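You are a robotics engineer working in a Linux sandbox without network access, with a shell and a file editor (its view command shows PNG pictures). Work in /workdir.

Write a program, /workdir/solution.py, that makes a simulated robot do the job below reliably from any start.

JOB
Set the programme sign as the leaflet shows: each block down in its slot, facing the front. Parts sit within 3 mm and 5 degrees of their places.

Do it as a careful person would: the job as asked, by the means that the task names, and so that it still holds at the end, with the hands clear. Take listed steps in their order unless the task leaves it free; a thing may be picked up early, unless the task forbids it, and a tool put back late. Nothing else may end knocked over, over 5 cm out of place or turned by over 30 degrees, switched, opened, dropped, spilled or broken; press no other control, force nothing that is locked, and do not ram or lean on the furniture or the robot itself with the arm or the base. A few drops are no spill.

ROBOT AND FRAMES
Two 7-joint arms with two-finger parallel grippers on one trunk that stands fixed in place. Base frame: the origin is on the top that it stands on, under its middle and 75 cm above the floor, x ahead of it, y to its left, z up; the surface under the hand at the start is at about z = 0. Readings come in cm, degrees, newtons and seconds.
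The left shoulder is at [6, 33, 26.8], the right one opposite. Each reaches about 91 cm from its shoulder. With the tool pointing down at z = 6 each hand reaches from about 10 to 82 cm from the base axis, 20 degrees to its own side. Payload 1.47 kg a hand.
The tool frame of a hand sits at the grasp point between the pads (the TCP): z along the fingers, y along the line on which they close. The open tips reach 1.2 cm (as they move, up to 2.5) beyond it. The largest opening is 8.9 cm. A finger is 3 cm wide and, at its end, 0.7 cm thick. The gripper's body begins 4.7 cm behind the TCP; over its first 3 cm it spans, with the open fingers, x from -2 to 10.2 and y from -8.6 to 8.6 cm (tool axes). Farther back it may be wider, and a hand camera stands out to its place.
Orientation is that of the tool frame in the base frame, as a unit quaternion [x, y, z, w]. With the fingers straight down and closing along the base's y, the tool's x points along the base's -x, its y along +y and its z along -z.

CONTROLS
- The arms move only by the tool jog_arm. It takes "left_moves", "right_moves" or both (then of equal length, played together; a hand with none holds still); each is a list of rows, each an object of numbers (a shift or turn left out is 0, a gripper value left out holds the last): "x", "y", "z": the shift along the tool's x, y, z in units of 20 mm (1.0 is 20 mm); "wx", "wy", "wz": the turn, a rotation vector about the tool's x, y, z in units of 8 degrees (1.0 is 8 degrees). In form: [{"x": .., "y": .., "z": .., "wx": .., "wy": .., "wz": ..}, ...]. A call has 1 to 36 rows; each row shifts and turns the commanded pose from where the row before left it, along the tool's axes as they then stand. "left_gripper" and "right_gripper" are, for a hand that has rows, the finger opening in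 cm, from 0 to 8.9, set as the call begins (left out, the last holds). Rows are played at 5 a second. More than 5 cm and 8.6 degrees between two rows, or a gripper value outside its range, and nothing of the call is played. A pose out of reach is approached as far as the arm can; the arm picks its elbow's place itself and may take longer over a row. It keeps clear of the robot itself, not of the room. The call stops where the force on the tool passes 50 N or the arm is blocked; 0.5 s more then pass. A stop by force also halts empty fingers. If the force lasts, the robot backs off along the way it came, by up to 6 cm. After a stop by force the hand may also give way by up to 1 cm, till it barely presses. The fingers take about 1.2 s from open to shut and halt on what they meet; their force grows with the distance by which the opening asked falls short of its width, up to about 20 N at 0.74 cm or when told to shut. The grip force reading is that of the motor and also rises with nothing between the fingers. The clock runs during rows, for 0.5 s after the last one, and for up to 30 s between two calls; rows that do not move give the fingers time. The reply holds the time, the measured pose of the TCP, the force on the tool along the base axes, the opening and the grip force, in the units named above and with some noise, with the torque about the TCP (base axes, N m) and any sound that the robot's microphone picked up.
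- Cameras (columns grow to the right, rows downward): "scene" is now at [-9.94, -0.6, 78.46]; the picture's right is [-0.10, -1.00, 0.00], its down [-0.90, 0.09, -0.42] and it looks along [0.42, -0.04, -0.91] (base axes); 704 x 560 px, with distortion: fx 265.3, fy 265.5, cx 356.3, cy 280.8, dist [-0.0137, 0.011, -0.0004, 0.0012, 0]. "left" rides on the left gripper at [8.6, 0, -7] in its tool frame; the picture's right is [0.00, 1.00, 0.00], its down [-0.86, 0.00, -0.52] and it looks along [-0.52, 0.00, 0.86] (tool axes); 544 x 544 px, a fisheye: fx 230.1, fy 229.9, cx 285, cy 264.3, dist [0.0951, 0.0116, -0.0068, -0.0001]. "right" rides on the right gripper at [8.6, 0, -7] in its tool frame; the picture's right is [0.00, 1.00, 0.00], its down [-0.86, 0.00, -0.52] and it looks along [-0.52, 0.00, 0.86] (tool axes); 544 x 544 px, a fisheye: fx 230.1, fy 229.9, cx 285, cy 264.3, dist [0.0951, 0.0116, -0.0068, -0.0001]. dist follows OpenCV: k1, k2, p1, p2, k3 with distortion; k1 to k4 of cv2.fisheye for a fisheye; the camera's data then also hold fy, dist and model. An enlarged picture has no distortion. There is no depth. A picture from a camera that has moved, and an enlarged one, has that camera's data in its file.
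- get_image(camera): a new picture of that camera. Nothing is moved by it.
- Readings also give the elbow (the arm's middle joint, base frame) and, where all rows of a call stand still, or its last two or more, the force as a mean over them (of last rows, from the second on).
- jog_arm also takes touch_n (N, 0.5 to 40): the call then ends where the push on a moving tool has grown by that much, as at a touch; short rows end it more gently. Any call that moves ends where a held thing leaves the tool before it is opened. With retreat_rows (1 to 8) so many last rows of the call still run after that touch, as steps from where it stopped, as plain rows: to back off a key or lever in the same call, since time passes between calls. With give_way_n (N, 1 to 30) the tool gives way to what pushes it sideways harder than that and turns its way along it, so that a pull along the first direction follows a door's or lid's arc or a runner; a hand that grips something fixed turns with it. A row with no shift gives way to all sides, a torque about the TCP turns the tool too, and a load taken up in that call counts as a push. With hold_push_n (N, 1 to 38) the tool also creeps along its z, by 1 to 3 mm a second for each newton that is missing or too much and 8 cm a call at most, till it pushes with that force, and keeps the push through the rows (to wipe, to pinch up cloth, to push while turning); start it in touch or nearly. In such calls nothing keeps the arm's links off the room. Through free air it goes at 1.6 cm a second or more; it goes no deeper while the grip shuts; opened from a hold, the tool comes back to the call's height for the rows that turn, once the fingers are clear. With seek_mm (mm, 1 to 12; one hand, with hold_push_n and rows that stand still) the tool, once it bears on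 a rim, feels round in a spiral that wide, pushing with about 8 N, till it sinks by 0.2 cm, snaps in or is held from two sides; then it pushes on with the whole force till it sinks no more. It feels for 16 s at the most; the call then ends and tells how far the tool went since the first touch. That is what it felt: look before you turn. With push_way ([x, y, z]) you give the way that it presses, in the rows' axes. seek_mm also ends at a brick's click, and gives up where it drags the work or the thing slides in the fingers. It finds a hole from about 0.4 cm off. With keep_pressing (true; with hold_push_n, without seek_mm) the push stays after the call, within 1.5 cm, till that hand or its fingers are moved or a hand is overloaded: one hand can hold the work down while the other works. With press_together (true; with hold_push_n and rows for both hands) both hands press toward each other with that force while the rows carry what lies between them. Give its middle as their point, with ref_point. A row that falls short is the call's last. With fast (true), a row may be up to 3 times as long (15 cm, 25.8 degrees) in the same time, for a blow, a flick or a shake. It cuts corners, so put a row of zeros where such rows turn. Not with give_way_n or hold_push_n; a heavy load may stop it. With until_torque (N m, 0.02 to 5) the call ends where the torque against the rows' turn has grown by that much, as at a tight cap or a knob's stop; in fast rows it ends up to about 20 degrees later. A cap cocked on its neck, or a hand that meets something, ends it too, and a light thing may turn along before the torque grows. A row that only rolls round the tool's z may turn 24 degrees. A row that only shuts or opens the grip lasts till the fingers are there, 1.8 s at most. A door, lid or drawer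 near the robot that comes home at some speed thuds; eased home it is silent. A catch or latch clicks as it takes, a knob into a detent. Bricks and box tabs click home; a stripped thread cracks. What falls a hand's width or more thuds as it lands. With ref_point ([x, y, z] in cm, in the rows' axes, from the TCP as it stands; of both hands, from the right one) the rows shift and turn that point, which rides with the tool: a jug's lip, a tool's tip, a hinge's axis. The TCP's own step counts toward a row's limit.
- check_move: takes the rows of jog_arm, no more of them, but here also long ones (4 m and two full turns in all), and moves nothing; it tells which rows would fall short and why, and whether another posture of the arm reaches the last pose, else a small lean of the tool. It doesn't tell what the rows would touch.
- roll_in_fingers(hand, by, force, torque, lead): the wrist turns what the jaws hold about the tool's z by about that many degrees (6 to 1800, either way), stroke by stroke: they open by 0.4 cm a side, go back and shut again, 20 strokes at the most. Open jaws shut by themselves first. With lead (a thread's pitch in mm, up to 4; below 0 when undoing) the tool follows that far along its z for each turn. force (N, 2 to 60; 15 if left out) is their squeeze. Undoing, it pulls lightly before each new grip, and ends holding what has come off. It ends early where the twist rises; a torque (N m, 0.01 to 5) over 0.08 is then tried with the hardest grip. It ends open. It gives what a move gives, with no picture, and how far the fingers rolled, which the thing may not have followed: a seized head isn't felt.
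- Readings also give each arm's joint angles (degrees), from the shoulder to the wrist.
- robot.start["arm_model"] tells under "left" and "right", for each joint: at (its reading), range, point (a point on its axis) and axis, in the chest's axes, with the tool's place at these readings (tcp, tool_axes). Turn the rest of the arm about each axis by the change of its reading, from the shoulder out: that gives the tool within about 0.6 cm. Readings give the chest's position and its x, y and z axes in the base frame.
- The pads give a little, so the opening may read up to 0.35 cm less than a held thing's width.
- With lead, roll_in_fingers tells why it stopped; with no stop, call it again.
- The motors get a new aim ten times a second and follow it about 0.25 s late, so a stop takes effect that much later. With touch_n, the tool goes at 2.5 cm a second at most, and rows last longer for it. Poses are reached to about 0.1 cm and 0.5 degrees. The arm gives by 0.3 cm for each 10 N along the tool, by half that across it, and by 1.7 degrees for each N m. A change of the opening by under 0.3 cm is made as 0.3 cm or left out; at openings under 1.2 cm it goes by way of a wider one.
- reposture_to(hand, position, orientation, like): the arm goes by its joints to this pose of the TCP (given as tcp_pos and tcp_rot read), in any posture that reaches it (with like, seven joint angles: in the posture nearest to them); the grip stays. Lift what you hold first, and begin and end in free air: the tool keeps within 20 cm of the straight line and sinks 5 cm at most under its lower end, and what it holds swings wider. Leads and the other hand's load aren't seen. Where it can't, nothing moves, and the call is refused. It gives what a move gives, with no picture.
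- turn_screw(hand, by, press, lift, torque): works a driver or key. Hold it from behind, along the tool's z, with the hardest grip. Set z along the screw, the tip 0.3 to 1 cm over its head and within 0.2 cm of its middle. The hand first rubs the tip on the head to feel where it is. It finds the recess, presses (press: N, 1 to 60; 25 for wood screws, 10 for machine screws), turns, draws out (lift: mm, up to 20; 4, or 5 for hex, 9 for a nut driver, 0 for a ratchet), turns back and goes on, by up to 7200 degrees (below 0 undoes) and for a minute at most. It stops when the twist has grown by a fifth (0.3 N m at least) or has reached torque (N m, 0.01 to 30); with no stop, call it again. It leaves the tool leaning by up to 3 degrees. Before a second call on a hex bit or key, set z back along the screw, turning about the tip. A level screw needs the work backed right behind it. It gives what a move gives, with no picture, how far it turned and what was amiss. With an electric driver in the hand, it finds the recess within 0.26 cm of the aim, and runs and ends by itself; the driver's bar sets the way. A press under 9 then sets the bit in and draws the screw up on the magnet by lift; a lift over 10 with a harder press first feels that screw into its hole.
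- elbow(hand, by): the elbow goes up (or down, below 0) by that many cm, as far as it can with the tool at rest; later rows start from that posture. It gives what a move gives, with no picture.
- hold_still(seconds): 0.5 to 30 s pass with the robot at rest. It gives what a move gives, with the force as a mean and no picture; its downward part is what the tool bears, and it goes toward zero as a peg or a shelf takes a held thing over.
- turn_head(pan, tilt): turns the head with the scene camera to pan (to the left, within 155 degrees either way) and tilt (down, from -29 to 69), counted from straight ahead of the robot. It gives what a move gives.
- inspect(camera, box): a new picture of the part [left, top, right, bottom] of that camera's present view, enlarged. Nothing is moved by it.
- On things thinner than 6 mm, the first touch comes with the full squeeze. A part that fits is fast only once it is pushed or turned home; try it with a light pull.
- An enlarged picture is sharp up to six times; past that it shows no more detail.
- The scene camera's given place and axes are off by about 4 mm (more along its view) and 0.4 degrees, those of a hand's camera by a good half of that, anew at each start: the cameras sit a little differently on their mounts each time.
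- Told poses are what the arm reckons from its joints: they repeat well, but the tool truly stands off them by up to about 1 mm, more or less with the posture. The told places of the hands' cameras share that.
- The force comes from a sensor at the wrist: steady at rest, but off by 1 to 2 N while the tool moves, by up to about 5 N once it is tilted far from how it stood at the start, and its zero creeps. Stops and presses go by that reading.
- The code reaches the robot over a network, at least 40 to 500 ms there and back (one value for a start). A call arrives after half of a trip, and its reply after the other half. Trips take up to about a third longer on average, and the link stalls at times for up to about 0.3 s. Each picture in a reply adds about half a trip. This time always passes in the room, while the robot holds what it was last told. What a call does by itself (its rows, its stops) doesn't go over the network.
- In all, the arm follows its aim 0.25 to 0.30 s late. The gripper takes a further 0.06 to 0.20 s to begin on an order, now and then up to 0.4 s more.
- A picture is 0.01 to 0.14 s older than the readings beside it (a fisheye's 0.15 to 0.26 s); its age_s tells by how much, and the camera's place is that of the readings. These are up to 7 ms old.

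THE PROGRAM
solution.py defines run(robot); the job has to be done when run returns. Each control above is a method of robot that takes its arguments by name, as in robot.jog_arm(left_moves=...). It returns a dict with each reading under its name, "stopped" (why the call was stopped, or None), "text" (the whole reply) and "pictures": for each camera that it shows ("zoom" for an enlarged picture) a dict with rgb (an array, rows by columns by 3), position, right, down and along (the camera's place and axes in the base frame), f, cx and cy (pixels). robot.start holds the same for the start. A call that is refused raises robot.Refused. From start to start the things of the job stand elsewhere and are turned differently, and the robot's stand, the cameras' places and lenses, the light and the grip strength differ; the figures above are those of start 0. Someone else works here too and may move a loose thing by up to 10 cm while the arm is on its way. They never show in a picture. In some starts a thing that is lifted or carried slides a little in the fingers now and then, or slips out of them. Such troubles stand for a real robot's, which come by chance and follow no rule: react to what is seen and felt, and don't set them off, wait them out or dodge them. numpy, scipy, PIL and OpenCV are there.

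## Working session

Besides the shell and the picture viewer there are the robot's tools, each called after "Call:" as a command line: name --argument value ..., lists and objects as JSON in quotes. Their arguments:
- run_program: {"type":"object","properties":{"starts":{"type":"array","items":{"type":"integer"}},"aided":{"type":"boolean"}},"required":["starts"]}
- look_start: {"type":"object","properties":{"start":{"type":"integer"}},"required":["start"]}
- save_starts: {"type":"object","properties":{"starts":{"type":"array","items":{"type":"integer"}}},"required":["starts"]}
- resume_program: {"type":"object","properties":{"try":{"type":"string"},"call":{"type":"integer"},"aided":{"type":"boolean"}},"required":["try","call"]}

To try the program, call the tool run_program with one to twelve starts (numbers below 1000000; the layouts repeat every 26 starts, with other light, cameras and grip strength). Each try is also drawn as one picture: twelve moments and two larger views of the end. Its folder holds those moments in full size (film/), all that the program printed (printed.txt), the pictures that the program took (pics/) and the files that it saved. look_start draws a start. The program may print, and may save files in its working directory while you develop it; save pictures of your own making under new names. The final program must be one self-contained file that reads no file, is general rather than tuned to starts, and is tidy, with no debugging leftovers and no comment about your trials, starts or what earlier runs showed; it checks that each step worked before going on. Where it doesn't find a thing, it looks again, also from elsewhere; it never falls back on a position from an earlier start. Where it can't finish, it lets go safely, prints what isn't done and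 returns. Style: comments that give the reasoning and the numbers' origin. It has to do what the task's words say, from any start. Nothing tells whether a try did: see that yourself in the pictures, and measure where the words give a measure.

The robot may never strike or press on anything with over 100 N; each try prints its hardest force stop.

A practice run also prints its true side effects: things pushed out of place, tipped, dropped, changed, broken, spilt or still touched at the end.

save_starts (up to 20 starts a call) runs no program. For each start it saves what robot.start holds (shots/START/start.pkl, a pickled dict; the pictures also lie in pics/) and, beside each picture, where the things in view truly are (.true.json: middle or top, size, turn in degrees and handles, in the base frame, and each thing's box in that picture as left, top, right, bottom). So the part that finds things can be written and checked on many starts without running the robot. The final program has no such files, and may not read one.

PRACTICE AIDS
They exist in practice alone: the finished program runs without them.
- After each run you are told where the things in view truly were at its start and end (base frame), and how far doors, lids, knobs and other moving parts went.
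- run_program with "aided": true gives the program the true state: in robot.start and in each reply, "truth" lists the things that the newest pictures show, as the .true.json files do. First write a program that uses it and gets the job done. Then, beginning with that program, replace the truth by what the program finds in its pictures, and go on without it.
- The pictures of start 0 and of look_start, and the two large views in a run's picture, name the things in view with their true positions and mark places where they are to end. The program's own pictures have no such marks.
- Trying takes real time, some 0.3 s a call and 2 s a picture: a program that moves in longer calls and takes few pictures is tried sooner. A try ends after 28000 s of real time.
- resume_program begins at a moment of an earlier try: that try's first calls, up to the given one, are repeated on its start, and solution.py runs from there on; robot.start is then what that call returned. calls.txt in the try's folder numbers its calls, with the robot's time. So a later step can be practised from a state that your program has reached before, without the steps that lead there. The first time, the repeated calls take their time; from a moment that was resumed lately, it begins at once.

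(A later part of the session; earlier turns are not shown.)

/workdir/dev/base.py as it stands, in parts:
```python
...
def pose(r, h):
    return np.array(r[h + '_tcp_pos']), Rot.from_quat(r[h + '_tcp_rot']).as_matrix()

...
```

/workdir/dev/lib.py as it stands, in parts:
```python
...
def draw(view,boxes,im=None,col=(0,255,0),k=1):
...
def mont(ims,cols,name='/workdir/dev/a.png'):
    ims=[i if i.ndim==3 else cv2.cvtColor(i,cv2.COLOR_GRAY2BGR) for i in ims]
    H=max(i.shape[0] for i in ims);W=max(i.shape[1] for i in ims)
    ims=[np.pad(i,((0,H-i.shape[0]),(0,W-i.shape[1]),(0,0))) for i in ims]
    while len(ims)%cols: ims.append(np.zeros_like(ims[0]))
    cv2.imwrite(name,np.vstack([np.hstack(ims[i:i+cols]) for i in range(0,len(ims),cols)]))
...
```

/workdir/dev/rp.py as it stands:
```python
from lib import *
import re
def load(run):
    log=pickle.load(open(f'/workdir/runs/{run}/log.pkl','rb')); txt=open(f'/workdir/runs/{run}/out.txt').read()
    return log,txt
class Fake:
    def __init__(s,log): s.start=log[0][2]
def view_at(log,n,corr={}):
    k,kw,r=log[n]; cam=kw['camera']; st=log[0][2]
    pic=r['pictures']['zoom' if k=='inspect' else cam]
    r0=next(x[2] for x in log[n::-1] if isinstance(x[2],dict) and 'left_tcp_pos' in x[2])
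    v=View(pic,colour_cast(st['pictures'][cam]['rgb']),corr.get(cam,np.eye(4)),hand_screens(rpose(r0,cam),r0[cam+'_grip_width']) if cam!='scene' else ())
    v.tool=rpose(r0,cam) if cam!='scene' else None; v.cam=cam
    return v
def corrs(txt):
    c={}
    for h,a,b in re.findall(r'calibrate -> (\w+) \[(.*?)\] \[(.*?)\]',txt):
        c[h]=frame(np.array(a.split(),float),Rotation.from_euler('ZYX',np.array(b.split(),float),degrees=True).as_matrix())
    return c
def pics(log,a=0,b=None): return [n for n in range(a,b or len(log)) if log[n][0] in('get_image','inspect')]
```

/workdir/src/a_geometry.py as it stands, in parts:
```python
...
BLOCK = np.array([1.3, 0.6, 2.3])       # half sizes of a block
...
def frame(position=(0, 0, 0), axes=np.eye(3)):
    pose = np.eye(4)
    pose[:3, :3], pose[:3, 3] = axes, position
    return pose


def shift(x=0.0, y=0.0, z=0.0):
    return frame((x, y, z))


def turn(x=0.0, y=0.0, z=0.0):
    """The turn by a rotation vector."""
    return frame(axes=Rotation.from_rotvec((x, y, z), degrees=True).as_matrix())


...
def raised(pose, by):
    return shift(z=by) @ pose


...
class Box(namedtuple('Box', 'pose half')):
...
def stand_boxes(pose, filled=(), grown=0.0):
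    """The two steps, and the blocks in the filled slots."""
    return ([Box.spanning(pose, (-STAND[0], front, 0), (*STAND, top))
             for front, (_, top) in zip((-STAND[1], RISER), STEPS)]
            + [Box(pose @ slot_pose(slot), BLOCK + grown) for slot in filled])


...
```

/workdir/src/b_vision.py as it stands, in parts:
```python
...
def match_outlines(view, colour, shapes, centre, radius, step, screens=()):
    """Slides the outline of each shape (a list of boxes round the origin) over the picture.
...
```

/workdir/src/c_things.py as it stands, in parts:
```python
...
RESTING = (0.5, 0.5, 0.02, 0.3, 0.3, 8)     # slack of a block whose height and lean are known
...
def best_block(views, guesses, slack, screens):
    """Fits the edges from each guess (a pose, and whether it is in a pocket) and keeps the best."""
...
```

```bash
cd /workdir && f() { grep -v -E "feel ->|^   stand" runs/$1/out.txt | sed 's/true //; s/ block//g' | cut -c1-${4:-200} | awk -v a=$2 -v n=$3 '{m=$1; sub("#","",m)} m+0>=a{f=1} f{print; if(++k>=n) exit}'; }; f 015_start18 105 26 230; echo; f 015_start21 300 16; echo; f 015_start1 205 20
```

```text
   #105 jog  stopped in row 20 (left hand): the held thing left the tool; the commanded pose is now the measured one [27.92, 2.98, 12.45] [-0.2, 0.2, -0.3] 0.0 {}
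!!! SURPRISE the slipped out of the fingers
#112 t154 survey -> [24.05  0.93  0.  ] [-150.4    0.     0. ] filled 1 spots 23: : L K ? S T 0 ? E@[25.64  2.47  3.55] [  93.5   89.8 -117.7]F q0.90 _@[ 31.1  -19.95   2.3 ] [113.6  -0.1   0.1]F q1.00 A _@[ 8.49 -0.09  0.6 ] [ 1.
#112 t154 examine E@[25.64  2.47  3.55] [  93.5   89.8 -117.7]F q0.90
#115 t163 view_from -> [25.64  2.47  3.55] az 121 ('left', '[18.27  5.05 14.59] [  86.2   -0.1 -179.6]')
#120 t171 view_from -> [25.64  2.47  3.55] az 301 ('left', '[30.36  4.18 14.54] [ -93.8    0.2 -179.8]')
#121 t171 examine -> E@[25.46  2.45  4.14] [ 109.5   89.7 -101.8]F q0.80 | letter e [25.4, 2.4, 4.1] yaw 45.0 tilt 90
#121 t171 examine _@[ 8.49 -0.09  0.6 ] [ 1.5  0.  90. ]F q0.78
#126 t180 view_from -> [ 8.49 -0.09  0.6 ] az 2 ('right', '[14.3   4.98 11.77] [-33.5   0.2 179.9]')
#131 t188 view_from -> [ 8.49 -0.09  0.6 ] az 182 ('right', '[  8.8  -12.97  11.73] [156.5   0.1 180. ]')
#136 t193 view_from -> [ 8.49 -0.09  0.6 ] az 92 ('right', '[13.19  6.01 11.69] [126.5  -0.  179.7]')
#141 t200 view_from -> [ 8.49 -0.09  0.6 ] az 272 ('right', '[13.56 -6.1  11.72] [-123.5    0.1  179.9]')
#142 t200 examine -> _@[ 8.49 -0.09  0.6 ] [ 1.5  0.  90. ]F q0.78 REMOVED 
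#147 t208 plan -> (0, 1) E@[25.46  2.45  4.14] [ 109.5   89.7 -101.8]F q0.80 ('left', 'w4.6', '[-1.44 -0.91  0.  ] [ 90.3   0.  -90. ]', '[25.5 13.5  1.3] [ 0. 90.  0.]')
!!! SURPRISE a is not where it was
#156 t214 survey -> [24.05  0.93  0.  ] [-150.4    0.     0. ] filled 1 spots 23: : L K 0 ? T S ? E@[25.65  2.48  3.55] [ 102.    89.8 -109.1]F q0.90 _@[ 31.11 -19.95   2.3 ] [114.   -0.1   0.1]F q1.00 A _@[ 8.5  -0.21  0.6 ] [ 1.
#156 t214 examine E@[25.65  2.48  3.55] [ 102.    89.8 -109.1]F q0.90
#160 t226 view_from -> [25.65  2.48  3.55] az 121 ('left', '[26.72 10.15 14.52] [ 156.2    0.  -179.9]')
#165 t232 view_from -> [25.65  2.48  3.55] az 301 ('left', '[30.44  4.13 14.55] [ -93.8   -0.1 -179.8]')
#166 t232 examine -> E@[25.46  2.48  4.13] [  83.7   89.7 -127.6]F q0.79 | letter e [25.4, 2.4, 4.1] yaw 45.0 tilt 90
#166 t232 examine _@[ 8.5  -0.21  0.6 ] [ 1.1  0.  90. ]F q0.78
#171 t242 view_from -> [ 8.5  -0.21  0.6 ] az 1 ('right', '[14.5   4.84 11.76] [-34.1   0.1 180. ]')
#176 t250 view_from -> [ 8.5  -0.21  0.6 ] az 181 ('right', '[  8.72 -13.1   11.74] [ 156.1    0.  -180. ]')
#181 t255 view_from -> [ 8.5  -0.21  0.6 ] az 91 ('right', '[13.3   5.91 11.83] [125.7  -0.  179.7]')
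#186 t262 view_from -> [ 8.5  -0.21  0.6 ] az 271 ('right', '[13.53 -6.22 11.67] [-123.9    0.1 -179.7]')
#187 t262 examine -> _@[ 8.5  -0.21  0.6 ] [ 1.1  0.  90. ]F q0.78 REMOVED 

   #300 jog  stopped in row 19 (left hand): the held thing left the tool; the commanded pose is now the measured one [34.91, 1.03, 15.82] [0.2, -0.2, 0.4] 0.0 {'heard': 'thud'}
!!! SURPRISE the slipped out of the fingers
#306 t453 survey -> [ 25.76 -13.76   0.  ] [-147.7    0.     0. ] filled 10 spots 23: L@[35.76  7.23  2.3 ] [-120.8   -0.     0. ]F q0.54 0 K S ? ? 3 9 ?
#306 t453 examine L@[35.76  7.23  2.3 ] [-120.8   -0.     0. ]F q0.54
#309 t462 view_from -> [35.76  7.23  2.3 ] az 149 ('left', '[28.18  6.12 13.35] [ 114.2   -0.1 -179.9]')
#314 t470 view_from -> [35.76  7.23  2.3 ] az 329 ('left', '[43.33  8.42 13.32] [ -65.8    0.1 -179.9]')
#315 t470 examine -> L@[35.88  7.18  2.37] [-125.1   -0.2    0. ]F q0.98 | letter l [35.8, 7.2, 2.3] yaw -124.0 tilt 0
#319 t477 plan -> (1, 2) L@[35.88  7.18  2.37] [-125.1   -0.2    0. ]F q0.98 ('left', 'w1.2', '[ 0.01 -0.    2.2 ] [180.   -0.2   0. ]', 'SLOT')
#325 t486 pick -> L@[35.93  7.13  2.36] [-124.3   -0.3   -0. ]F q0.98 w1.19 | letter l [35.9, 7.1, 2.3] yaw -124.0 tilt 0
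#329 t491 find_held d [0. 0. 0.] [-0.  0.  0.] | letter l [29.6, -11.5, 13.6] yaw -148.0 tilt 1 est [ 29.66 -11.55  13.65]
   #334 jog  TOUCH [33.93, -12.48, 10.15] [0.1, 0.5, 1.0] 1.19 {}
#338 t503 check_seated -> [ 0.09  0.12 -0.01] [0.1 0.1 1.3] q1.00
#343 t511 plan -> (1, 3) K@[21.   26.74  3.2 ] [-88.2   0.   -0.1]P q1.00 ('right', 'w1.2', '[-0.  -0.   2.2] [180.   0.   0.]', 'SLOT')
#349 t521 pick -> K@[20.92 26.6   3.2 ] [-89.1   0.1  -0. ]P q1.00 w1.19 | letter k [20.9, 26.7, 3.2] yaw -89.0 tilt 0
#353 t526 find_held d [0. 0. 0.] [ 0.  0. -0.] | letter k [29.7, -11.6, 13.9] yaw -147.0 tilt 1 est [ 29.67 -11.67  13.83]
   #358 jog  TOUCH [31.43, -13.96, 11.05] [-1.4, 0.0, 0.1] 1.19 {}

#207 t306 pick -> 0@[ 27.9  -32.82   3.2 ] [-88.1   0.1   0. ]P q1.00 w1.20 
#211 t311 find_held d [0. 0. 0.] [-0. -0.  0.]  est [22.02 -9.86 10.36]
   #216 jog  TOUCH [19.02, -9.33, 7.52] [0.0, -0.7, 1.2] 1.2 {}
   #217 jog SEEK SANK [19.11, -9.37, 6.52] [-2.1, -0.4, 1.6] 1.2 {'the right tool went since the ': [0.11, -0.04, 0.02]}
!!! SURPRISE there is no place to set the down
!!! SURPRISE there is no place to set the down
   #218 jog  TOUCH [19.1, -9.39, 6.52] [-0.7, -0.7, 1.4] 1.2 {}
#227 t335 survey -> [23.55  0.66  0.  ] [-99.5   0.    0. ] filled 6 spots 24: : K ? S T ? 0 L 0@[19.16 -9.45  3.48] [-105.1   -0.1   -0. ]F q0.89 0 A ? 3 9
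#227 t335 examine 0@[19.16 -9.45  3.48] [-105.1   -0.1   -0. ]F q0.89
#230 t343 view_from -> [19.16 -9.45  3.48] az 165 ('right', '[ 12.03 -12.61  14.54] [129.7   0.1 180. ]')
#235 t350 view_from -> [19.16 -9.45  3.48] az 345 ('right', '[26.31 -6.31 14.61] [ -50.1   -0.1 -179.8]')
#236 t350 examine -> 0@[19.01 -9.37  3.89] [-100.6   -0.2   -0. ]P q1.00 
#240 t358 plan -> (0, 9) 0@[ 35.18 -29.64   3.2 ] [-88.4   0.   -0. ]P q1.00 ('right', 'w1.2', '[-0.   0.   2.2] [180.   0.   0.]', 'SLOT')
#246 t368 pick -> 0@[ 35.32 -29.67   3.2 ] [-88.5   0.    0. ]P q1.00 w1.20 | number zero [35.3, -29.7, 3.2] yaw -88.0 tilt 0
#250 t372 find_held d [0. 0. 0.] [ 0.  0. -0.] | number zero [21.5, -12.9, 10.3] yaw -100.0 tilt 0 est [ 21.53 -12.83  10.24]
   #255 jog  TOUCH [18.54, -12.39, 6.06] [-0.1, -0.6, 1.6] 1.2 {}
#259 t384 check_seated -> [ 0.    0.03 -0.11] [ 0.5 -0.3 -0.1] q1.00
#264 t392 plan -> (1, 0) T@[35.87 25.13  3.2 ] [-89.5   0.1  -0. ]P q1.00 ('left', 'w1.2', '[-0.   0.   2.2] [180.    0.1   0. ]', 'SLOT')
#270 t401 pick -> T@[35.94 25.27  3.2 ] [-89.7   0.1  -0.1]P q1.00 w1.20 | letter t [35.9, 25.2, 3.2] yaw -90.0 tilt 1
#274 t406 find_held d [0. 0. 0.] [-0.  0. -0.] | letter t [24.5, 4.8, 10.4] yaw -99.0 tilt 0 est [24.58  4.98 10.34]
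```

```bash
cd /workdir/dev && cat > v9.py <<'E'
from rp import *
log,txt=load('015_start18'); C=corrs(txt); ims=[]
P=frame((25.46,2.45,4.14),Rotation.from_euler('ZYX',(109.5,89.7,-101.8),degrees=True).as_matrix())
for n in (116,121,pics(log,147,156)[0]):
    v=view_at(log,n,C); v.rgb*=1.3; ims.append(draw(v,[Box(P,BLOCK)]))
S=shift(24.05,.93)@turn(z=-150.4)
for sc in ([],stand_boxes(raised(S,-.17))):
    b=best_block([v],[(P,False)],RESTING,sc); print(b.quality,b.pose[:3,3])
v.rgb/=1.3
print(match_outlines(v,is_block,[[Box(shift(*-P[:3,3])@P,BLOCK)]],P[:3,3],1.5,.06))
mont(ims,3)
E
python3 v9.py; cd ..;  f() { grep -v -E "feel ->|^   stand" runs/$1/out.txt | sed 's/true //; s/ block//g' | cut -c1-${4:-200} | awk -v a=$2 -v n=$3 '{m=$1; sub("#","",m)} m+0>=a{f=1} f{print; if(++k>=n) exit}'; }; f 015_start24 112 6; grep -E "plan ->" runs/015_start{7,24}/out.txt | grep -v SLOT | cut -c1-220;  grep -E "chk" runs/015_start24/out.txt | cut -c1-140 | head
```

```text
0.48484848484848486 [25.4   2.39  4.14]
0.7894736842105263 [25.38  2.38  4.14]
[(array([25.34,  2.45,  4.14]), np.float32(0.87119997), np.float32(13.1832))]
#115 t178 plan -> (0, 2) A@[ 17.13 -30.21   3.2 ] [-87.4   0.   -0. ]P q1.00 ('right', 'w1.2', '[-0.27 -0.    3.33] [ -0. -45.  -0.]', 'SLOT')
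   #119 extra {'right hand out of reach, approached as far as the arm can': "row 1 (row 1: the arm would meet the robot's body; short by 0.5 cm and 0.0 degrees)"}
!!! SURPRISE the fingers did not get down to the
#126 t187 survey -> [24.37 -5.29  0.  ] [-91.1   0.    0. ] filled 2 spots 17: : L 0 T S K ? ? _@[ 8.82 -0.67  1.3 ] [87.2 90.   3.3]F q0.21 _ 1 0 ? A 1 9 A 0
   #128 chk right: row 1, 2 (row 1: the arm would meet the robot's body; short by 2.7 cm and 7.0 degrees; no clear posture reaches the last pose from here)
   #131 chk left: row 1, 2 (row 1: the arm would meet the robot's body; short by 0.6 cm and 1.0 degrees; no clear posture reaches the last pose from here; it does with the 
runs/015_start7/out.txt:#69 t104 plan -> (0, 0) T@[17.75 33.92  3.2 ] [-90.4  -0.1   0.1]P q0.85 ('right', 'w2.6', '[0.   0.65 2.5 ] [90.  15.1  0. ]', '[34.5 19.5  2.3] [0. 0. 0.]')
runs/015_start24/out.txt:#376 t571 plan -> (1, 3) K@[16.67 31.24  3.2 ] [-90.5  -0.   -0. ]P q1.00 ('right', 'w2.6', '[0.   0.65 2.5 ] [90. 15.  0.]', '[14.5  3.   2.3] [0. 0. 0.]')
   #105 chk left: row 1, 2 (row 1: the arm would meet the robot's body; short by 2.0 cm and 1.0 degrees; no clear posture reaches the last p
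   #108 chk right: row 1, 2 (row 1: the arm would meet the robot's body; short by 3.0 cm and 8.0 degrees; no clear posture reaches the last 
   #111 chk left: row 1, 2 (row 1: the arm would meet the robot's body; short by 0.3 cm and 0.0 degrees; no clear posture reaches the last p
   #128 chk right: row 1, 2 (row 1: the arm would meet the robot's body; short by 2.7 cm and 7.0 degrees; no clear posture reaches the last 
   #131 chk left: row 1, 2 (row 1: the arm would meet the robot's body; short by 0.6 cm and 1.0 degrees; no clear posture reaches the last p
   #349 chk right: row 1, 2 (row 1: the arm would meet the robot's body; short by 0.5 cm and 0.0 degrees; no clear posture reaches the last 
   #351 chk right: row 1, 2 (row 1: the arm would meet the robot's body; short by 0.6 cm and 1.0 degrees; no clear posture reaches the last 
   #354 chk left: row 2 (row 2: the arm would meet the robot's body; short by 4.9 cm and 0.0 degrees; no clear posture reaches the last pose
   #357 chk right: row 1, 2 (row 1: the arm would meet the other arm; short by 1.7 cm and 1.0 degrees; no clear posture reaches the last pos
   #359 chk right: row 1, 2 (row 1: the arm would meet the robot's body; short by 1.7 cm and 1.0 degrees; no clear posture reaches the last 
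```

View /workdir/dev/a.png

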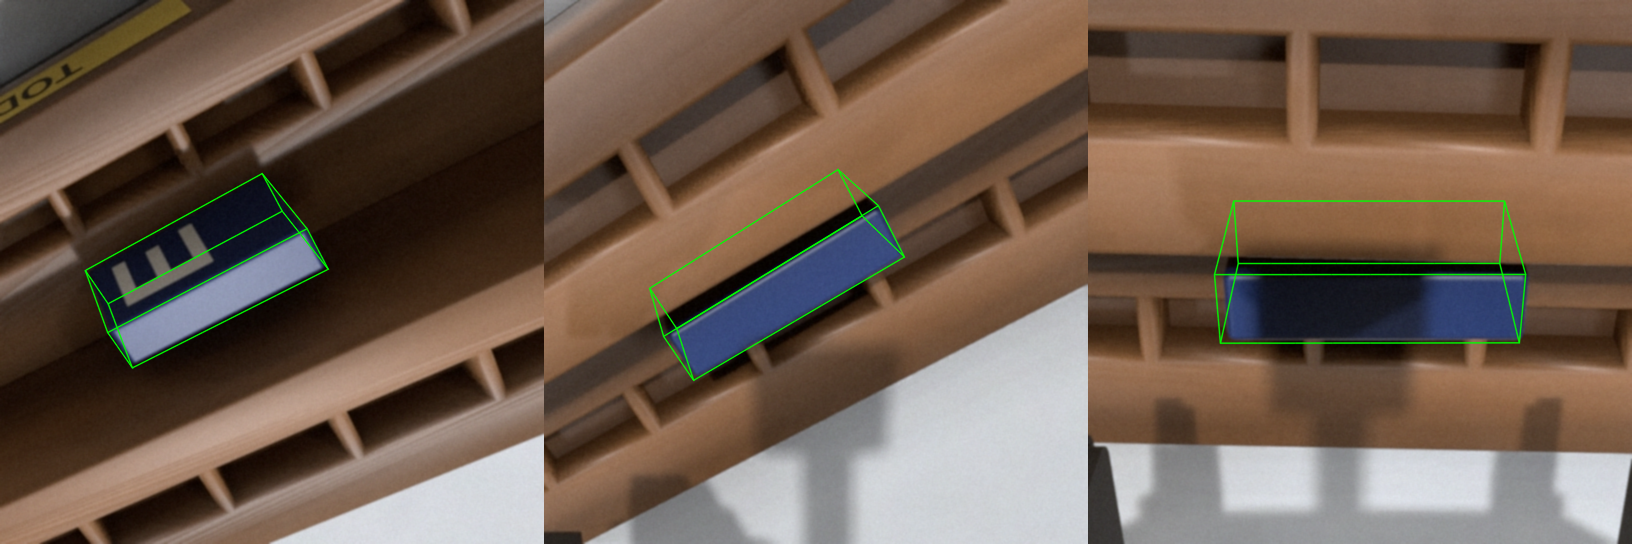

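```bash
cd /workdir && wc -l src/* dev/shim.py && cat src/a_geometry.py
```

```text
  188 src/a_geometry.py
  215 src/b_vision.py
  250 src/c_things.py
  196 src/d_arm.py
  488 src/e_job.py
   78 dev/shim.py
 1415 total
"""Sets the programme sign as the leaflet shows it.

The head camera finds the stand, the leaflet and the blocks. A block is told by comparing its
face with the leaflet's tiles, so neither the text nor the font is built in. Each block is then
measured again by a hand camera, taken by its faces, and felt into its slot. A block that can't
go straight there (it lies, has slid in the fingers, or no one grip reaches both places) is first
stood up on the bare table. Whatever comes as a surprise leads to a new look at the whole table.

Lengths are in cm, angles in degrees, forces in N. A pose is a 4 x 4 matrix in the base frame.
Block, stand and leaflet all have x along the reading direction, y to the back and z up.
"""
import contextlib
import copy
import itertools
from collections import Counter, namedtuple

import cv2
import numpy as np
from numpy.linalg import inv, norm
from scipy.ndimage import binary_fill_holes, gaussian_filter1d
from scipy.optimize import least_squares
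from scipy.spatial.transform import Rotation

# The things' own sizes, measured in enlarged pictures.
BLOCK = np.array([1.3, 0.6, 2.3])       # half sizes of a block
ROUNDING = 0.08                         # radius of its edges
STAND = np.array([16.0, 5.5])           # half length and half depth of the stand
RISER = 0.95                            # y where its upper step begins
STEPS = ((-2.77, 2.8), (3.21, 6.8))     # y of the slots and height, for lower and upper step
COLUMNS, PITCH = 10, 3.05               # slots in a step, and their spacing
SLOT = np.array([1.36, 0.66])           # half sizes of a slot's mouth
DEPTH = 1.2                             # of a slot, and of a pocket in the trays
POCKET = np.array([1.95, 1.25])         # half outer sizes of a pocket
BOARD = 0.9                             # thickness of a tray
SHEET = np.array([21.0, 29.7])          # half width and height of the leaflet (A3)
BARS, BAR = (5.8, 16.15), 19.8          # heights of its two brown bars, and their half length
TILE_RISE, TILE_PITCH = 3.45, 3.875     # a tile's middle above its bar, and the tiles' spacing

UP = np.array([0.0, 0.0, 1.0])
DOWN = np.diag([1.0, -1.0, -1.0, 1.0])  # a tool that points down, its camera towards +x
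CORNERS = np.array(list(itertools.product((-1, 1), repeat=3)), float)


class Surprise(Exception):
    """The world is not as it was last seen, or a step did not work."""


# ---------------------------------------------------------------- geometry

def frame(position=(0, 0, 0), axes=np.eye(3)):
    pose = np.eye(4)
    pose[:3, :3], pose[:3, 3] = axes, position
    return pose


def shift(x=0.0, y=0.0, z=0.0):
    return frame((x, y, z))


def turn(x=0.0, y=0.0, z=0.0):
    """The turn by a rotation vector."""
    return frame(axes=Rotation.from_rotvec((x, y, z), degrees=True).as_matrix())


def nudge(six):
    return shift(*six[:3]) @ turn(*six[3:])


def turn_of(pose):
    return Rotation.from_matrix(pose[:3, :3]).as_rotvec(degrees=True)


def heading(vector):
    return np.degrees(np.arctan2(vector[1], vector[0]))


def level(pose, height=0.0):
    """The pose set upright at that height."""
    return shift(*pose[:2, 3], height) @ turn(z=heading(pose[:3, 0]))


def raised(pose, by):
    return shift(z=by) @ pose


def at_height(pose, height):
    return raised(pose, height - pose[2, 3])


def apply(pose, points):
    return np.asarray(points) @ pose[:3, :3].T + pose[:3, 3]


def unit(vectors):
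    return vectors / norm(vectors, axis=-1, keepdims=True)


def distance(a, b):
    return norm(a[:3, 3] - b[:3, 3])


def angle(a, b):
    return norm(turn_of(inv(a) @ b))


def lattice(xs, ys, zs):
    return np.stack(np.meshgrid(xs, ys, zs, indexing='ij'), -1).squeeze()


class Box(namedtuple('Box', 'pose half')):
    @classmethod
    def spanning(cls, pose, low, high):
        low, high = np.array(low, float), np.array(high, float)
        return cls(pose @ shift(*(low + high) / 2), abs(high - low) / 2)

    def corners(self):
        return apply(self.pose, CORNERS * self.half)

    def skin(self, spacing):
        """Points on its faces."""
        points = lattice(*[np.linspace(-h, h, int(2 * h / spacing) + 2) for h in self.half])
        return apply(self.pose, points[(abs(points) >= self.half - 1e-6).any(-1)])

    def gap(self, points):
        """How far outside the points lie (below 0: inside)."""
        beyond = abs(apply(inv(self.pose), points)) - self.half
        return norm(np.maximum(beyond, 0), axis=-1) + np.minimum(beyond.max(-1), 0)

    def hides(self, points, eye):
        """Whether the line of sight passes through the box; its own faces stay in view."""
        back, half = inv(self.pose), self.half - 0.02
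        start = apply(back, eye)
        way = apply(back, points) - start + 1e-9
        a, b = (-half - start) / way, (half - start) / way
        enter, leave = np.minimum(a, b).max(-1), np.maximum(a, b).min(-1)
        return (0 < enter) & (enter < np.minimum(leave, 1))


def slot_pose(slot):
    """Where a seated block is, in the stand's frame. A slot is (step, column)."""
    y, top = STEPS[slot[0]]
    return shift((slot[1] - (COLUMNS - 1) / 2) * PITCH, y, top - DEPTH + BLOCK[2])


def stand_boxes(pose, filled=(), grown=0.0):
    """The two steps, and the blocks in the filled slots."""
    return ([Box.spanning(pose, (-STAND[0], front, 0), (*STAND, top))
             for front, (_, top) in zip((-STAND[1], RISER), STEPS)]
            + [Box(pose @ slot_pose(slot), BLOCK + grown) for slot in filled])


def pocket_box(pose):
    """The pocket round the foot of a block."""
    return Box.spanning(pose, (*-POCKET, -BLOCK[2]), (*POCKET, DEPTH - BLOCK[2]))


def hand_parts(narrow, wide):
    """Low and high corners, in the tool's frame, of the hand's half on the side of +y.

    First tip, finger, knuckle and lever as they sweep between the two openings (measured in
    pictures), then palm, camera and wrist.
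    """
    finger = [((-1.5, narrow / 2, near), (1.5, wide / 2 + thick, far))
              for near, far, thick in ((0.5, 2.5, 0.7), (-1.5, 0.5, 1.3), (-3, -1.5, 2.5), (-7.7, -3, 4.15))]
    return np.array(finger + [((-2, 0, -7.7), (3.5, 5, -4.7)), ((3.5, 0, -7.7), (10.2, 4, -4.7)),
                              ((-4, 0, -14), (11, 6, -7.7)), ((-5.5, 0, -30), (5.5, 5.5, -14))])


def hand_screens(tool, opening):
    """The parts of a hand that its own camera sees."""
    return [Box.spanning(tool, low * (1, side, 1), high * (1, side, 1))
            for low, high in hand_parts(opening, opening)[:5] for side in (-1, 1)]


def hand_is_clear(tool, cloud, narrow, wide, margin=0.1):
    """Whether the hand misses the points and the table; its body keeps 0.5 cm more from both."""
    parts = hand_parts(narrow, wide)
    margins = np.r_[[margin] * 3, [margin + 0.5] * 5][:, None]
    low, high = parts[:, 0] - margins, parts[:, 1] + margins
    middle, half = (low + high) / 2, (high - low) / 2
    rise = tool[2, :3] * (1, -np.sign(tool[2, 1]), 1)
    if (tool[2, 3] + middle @ rise - half @ abs(rise)).min() < 0:
        return False
    local = apply(inv(tool), cloud)
    local[:, 1] = abs(local[:, 1])
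    local = local[((local > low.min(0)) & (local < high.max(0))).all(1)]
    return not (abs(local[:, None] - middle) < half).all(2).any()
```

```bash
cd /workdir && cat src/d_arm.py
```

```text
# ---------------------------------------------------------------- the arms

HOVER = 5.6     # lifts a finger tip, or a held block's foot, clear of the blocks in the trays
SPARE = 1.6     # how much wider than a block the fingers open
TOUCH = 4.0     # a touch; the force reading is off by up to 2 N while the tool moves


def enlarge(robot, camera, view, points):
    """An enlarged picture of the part of that camera's view that holds the points."""
    pixels = np.column_stack(view.pixels(points)[:2])
    size = np.array(view.rgb.shape[1::-1])
    half = size / 2 * np.clip(max(np.ptp(pixels, axis=0) / size), 1 / 6, 1)     # sharp up to six times
    middle = np.clip((pixels.min(0) + pixels.max(0)) / 2, half, size - half)
    box = [int(value) for value in (*(middle - half), *(middle + half))]
    return robot.inspect(camera=camera, box=box)['pictures']['zoom']


class Arm:
    """One arm and its camera. Its moves are laid out round its own shoulder."""

    def __init__(self, robot, name):
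        self.robot, self.name = robot, name
        self.side = 1 if name == 'left' else -1
        self.shoulder = np.array([6.0, 33.0 * self.side])
        self.held = None        # the pose of the block that it holds, in the tool's frame
        self.note(robot.start)
        picture = robot.start['pictures'][name]
        self.cast = colour_cast(picture['rgb'])
        self.camera = View(picture, self.cast)
        self.mount = inv(self.tool) @ self.camera.pose
        self.correction = np.eye(4)

    def note(self, reply):
        axes = Rotation.from_quat(reply[self.name + '_tcp_rot']).as_matrix()
        self.tool = frame(reply[self.name + '_tcp_pos'], axes)
        self.opening = reply[self.name + '_grip_width']
        self.parked = False
        if self.held is not None and self.opening < BLOCK[1]:
            self.held = None
            raise Surprise('the block slipped out of the fingers')
        return reply['stopped']

    def foresee(self, tool):
        """The camera's view from that pose of the tool, without its picture."""
        view = copy.copy(self.camera)
        view.pose = tool @ self.mount @ self.correction
        view.eye, view.screens = view.pose[:3, 3], hand_screens(tool, self.opening)
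        return view

    def look(self, points=None):
        """A new picture, enlarged to the points if there are any."""
        if points is None:
            picture = self.robot.get_image(camera=self.name)['pictures'][self.name]
        else:
            picture = enlarge(self.robot, self.name, self.foresee(self.tool), points)
        return View(picture, self.cast, self.correction, hand_screens(self.tool, self.opening))

    def polar(self, tool):
        """Radius and azimuth about the shoulder, and the twist of the last joint."""
        way = tool[:2, 3] - self.shoulder
        return np.array([norm(way), heading(way), (heading(tool[:3, 1]) - heading(way) + 270) % 360 - 180])

    def from_polar(self, radius, azimuth, twist, height):
        return shift(*self.shoulder) @ turn(z=azimuth) @ shift(radius, 0, height) @ turn(z=twist) @ DOWN

    def stretch(self, tool):
        """From shoulder to wrist, which by the arm model lies 24.7 behind the TCP and 7.6 off the tool's axis."""
        way = apply(inv(tool), (*self.shoulder, 26.8)) + (0, 0, 24.7)
        return np.hypot(way[2], norm(way[:2]) - 7.6)

    def may_reach(self, tool):
        """A quick guess that spares calls of check_move.

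        The elbow's range allows a stretch of 13.4 to 64.9; near the lower end the arm swings its
        elbow about and falls short. The last joint ends at 175 degrees. The wrist and the other
        arm's shoulder are each about 13 thick.
        """
        wrist = tool @ shift(z=-20)
        return (tool[2, 2] < -0.45 and 14.2 < self.stretch(tool) < 63.8
                and max(abs(self.polar(tool)[2]), abs(self.polar(wrist)[2])) < 171
                and norm(wrist[:2, 3] - self.shoulder * (1, -1)) > 13.5)

    def entry(self, tool):
        """The pose, high up and well short of the leaflet, from which the hand goes to that one."""
        radius, azimuth, twist = self.polar(tool)
        return self.from_polar(np.clip(radius, 24, 32), azimuth, twist, max(24, tool[2, 3]))

    def route(self, start, end, height):
        """Poses from above one pose to above the other, round the shoulder and within the twist's range."""
        ends = np.array([self.polar(start), self.polar(end)])
        leans = [inv(self.from_polar(*polar, pose[2, 3])) @ pose for polar, pose in zip(ends, (start, end))]
        ends[:, 0] = np.maximum(ends[:, 0], 23)
        poses = [self.from_polar(*(ends[0] + part * (ends[1] - ends[0])), height) @ leans[0]
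                 @ turn(*part * turn_of(inv(leans[0]) @ leans[1])) for part in np.linspace(0, 1, 9)]
        lifts = [raised(start, by) for by in (0.4, 0.9, 1.6, HOVER) if start[2, 3] + by < height]   # gently out
        return [*lifts, at_height(start, height), *poses, at_height(end, height)]

    def rows(self, poses, length=4.0, turning=8.0):
        rows = []
        for start, end in zip([self.tool, *poses], poses):
            way, about = (inv(start) @ end)[:3, 3], turn_of(inv(start) @ end)
            count = int(max(norm(way) / length, norm(about) / turning)) + 1
            for i in range(count):
                step = np.r_[apply(turn(*-about * i / count), way) / 2, about / 8] / count    # 2 cm, 8 degrees
                rows.append(dict(zip(('x', 'y', 'z', 'wx', 'wy', 'wz'), step.tolist())))
        return rows

    def can_follow(self, poses):
        reply = self.robot.check_move(**{self.name + '_moves': self.rows(poses, 200, 200)})
        return 'every row is in reach' in reply['text']

    def jog(self, rows, **options):
        """Plays the rows; returns why they were stopped, if they were."""
        for first in range(0, len(rows), 36):
            stopped = self.note(self.robot.jog_arm(**{self.name + '_moves': rows[first:first + 36]}, **options))
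            if stopped:
                return stopped
        return None

    def move(self, poses, **options):
        """A move through free air. The two still rows let the arm, which lags, come to rest."""
        stopped = self.jog(self.rows(poses) + [{'x': 0}] * 2, **options)
        if stopped or distance(self.tool, poses[-1]) > 1.0:
            raise Surprise('the %s hand did not get through (%s)' % (self.name, stopped))

    def settle(self, tool):
        """A long move lands up to 1 mm off; a short one after it within 0.2 mm."""
        if distance(self.tool, tool) > 0.03 or angle(self.tool, tool) > 0.25:
            self.move([tool])

    def feel(self, tool):
        """Goes slowly to the pose or to a touch; returns how far above the pose it ended."""
        self.jog(self.rows([tool], 0.5) + [{'x': 0}], touch_n=TOUCH)
        return self.tool[2, 3] - tool[2, 3]

    def set_fingers(self, opening):
        self.held = None
        self.jog([{'x': 0}] * 4, **{self.name + '_gripper': float(opening)})

    def withdraw(self):
        """Straight up, and then in to the entry pose."""
        if self.tool[2, 3] < 22 or self.polar(self.tool)[0] > 44:
            lift = np.clip(20 - self.tool[2, 3], 0, HOVER + 1)
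            self.jog(self.rows([raised(self.tool, lift), self.entry(self.tool)]))

    def reposture(self, tool, like):
        self.withdraw()
        orientation = Rotation.from_matrix(tool[:3, :3]).as_quat().tolist()
        self.note(self.robot.reposture_to(hand=self.name, position=tool[:3, 3].tolist(), orientation=orientation,
                                          like=[float(joint) for joint in like]))

    def enter(self, tool):
        """Goes to the entry pose with the elbow up, whatever it drifted to in earlier moves."""
        entry = self.entry(tool)
        if distance(self.tool, entry) > 2 or angle(self.tool, entry) > 10:
            radius, azimuth, twist = self.polar(entry)
            self.reposture(entry, (-self.side * azimuth, 2.2 * (radius - 46), 0, 195 - 1.7 * radius, 0, 72,
                                   self.side * twist))

    def park(self):
        """Out to the side with the elbow outwards, where it hides least from the head camera."""
        if not self.parked:
            self.reposture(self.from_polar(42.5, 19 * self.side, -35 * self.side, 29), (75, -45, -68, 112, -41, 92, 0))
            self.parked = True


def grips(pose):
    """Ways to hold a block that lies so: how awkward it is, the tool in the block's frame, and the width."""
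    found = []
    for axis, sign in itertools.product(range(3), (1, -1)):
        closing = sign * pose[:3, axis]
        if abs(closing[2]) > 0.72:
            continue
        down = unit(closing * closing[2] - UP)
        plumb = frame(pose[:3, 3], np.column_stack([np.cross(closing, down), closing, down]))
        below = abs(down @ pose[:3, :3]) @ BLOCK
        deepest = min(below - 0.25, 2.6 - below)    # clear of the ground, and of a pocket's or slot's rim
        face = apply(pose, lattice(*[0 if i == axis else np.arange(0.1 - h, h, 0.2) for i, h in enumerate(BLOCK)]))
        for tilt, aside, shallow in itertools.product(range(-60, 61, 15), (0, -0.45, 0.45, -0.9, 0.9, -1.5, 1.5),
                                                      (0, 0.8, 1.6)):
            tip = deepest - shallow - 1.5 * abs(np.sin(np.radians(tilt)))   # a finger's corner goes deepest
            tool = plumb @ shift(aside, 0, tip) @ turn(y=tilt) @ shift(z=-2.5)
            local = apply(inv(tool), face)
            touched = face[(abs(local[..., 0]) < 1.5) & (abs(local[..., 2] - 0.5) < 2)]
            if len(touched) * 0.2 ** 2 > 0.8:       # cm2 under a pad
                cost = (abs(tilt) / 15 + 2 * (axis != 1) + abs(aside) + 25 / len(touched)
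                        + abs((touched.mean(0) - pose[:3, 3]) @ plumb[:3, 0]))
                found.append((cost, inv(pose) @ tool, 2 * BLOCK[axis]))
    return found


def way_is_clear(tool, cloud, narrow, wide, margin=0.1):
    """Whether the hand has room at the pose and on its way down to it."""
    return all(hand_is_clear(raised(tool, by), cloud, narrow, wide, margin) for by in (0, 2, 4.5, 9))
```

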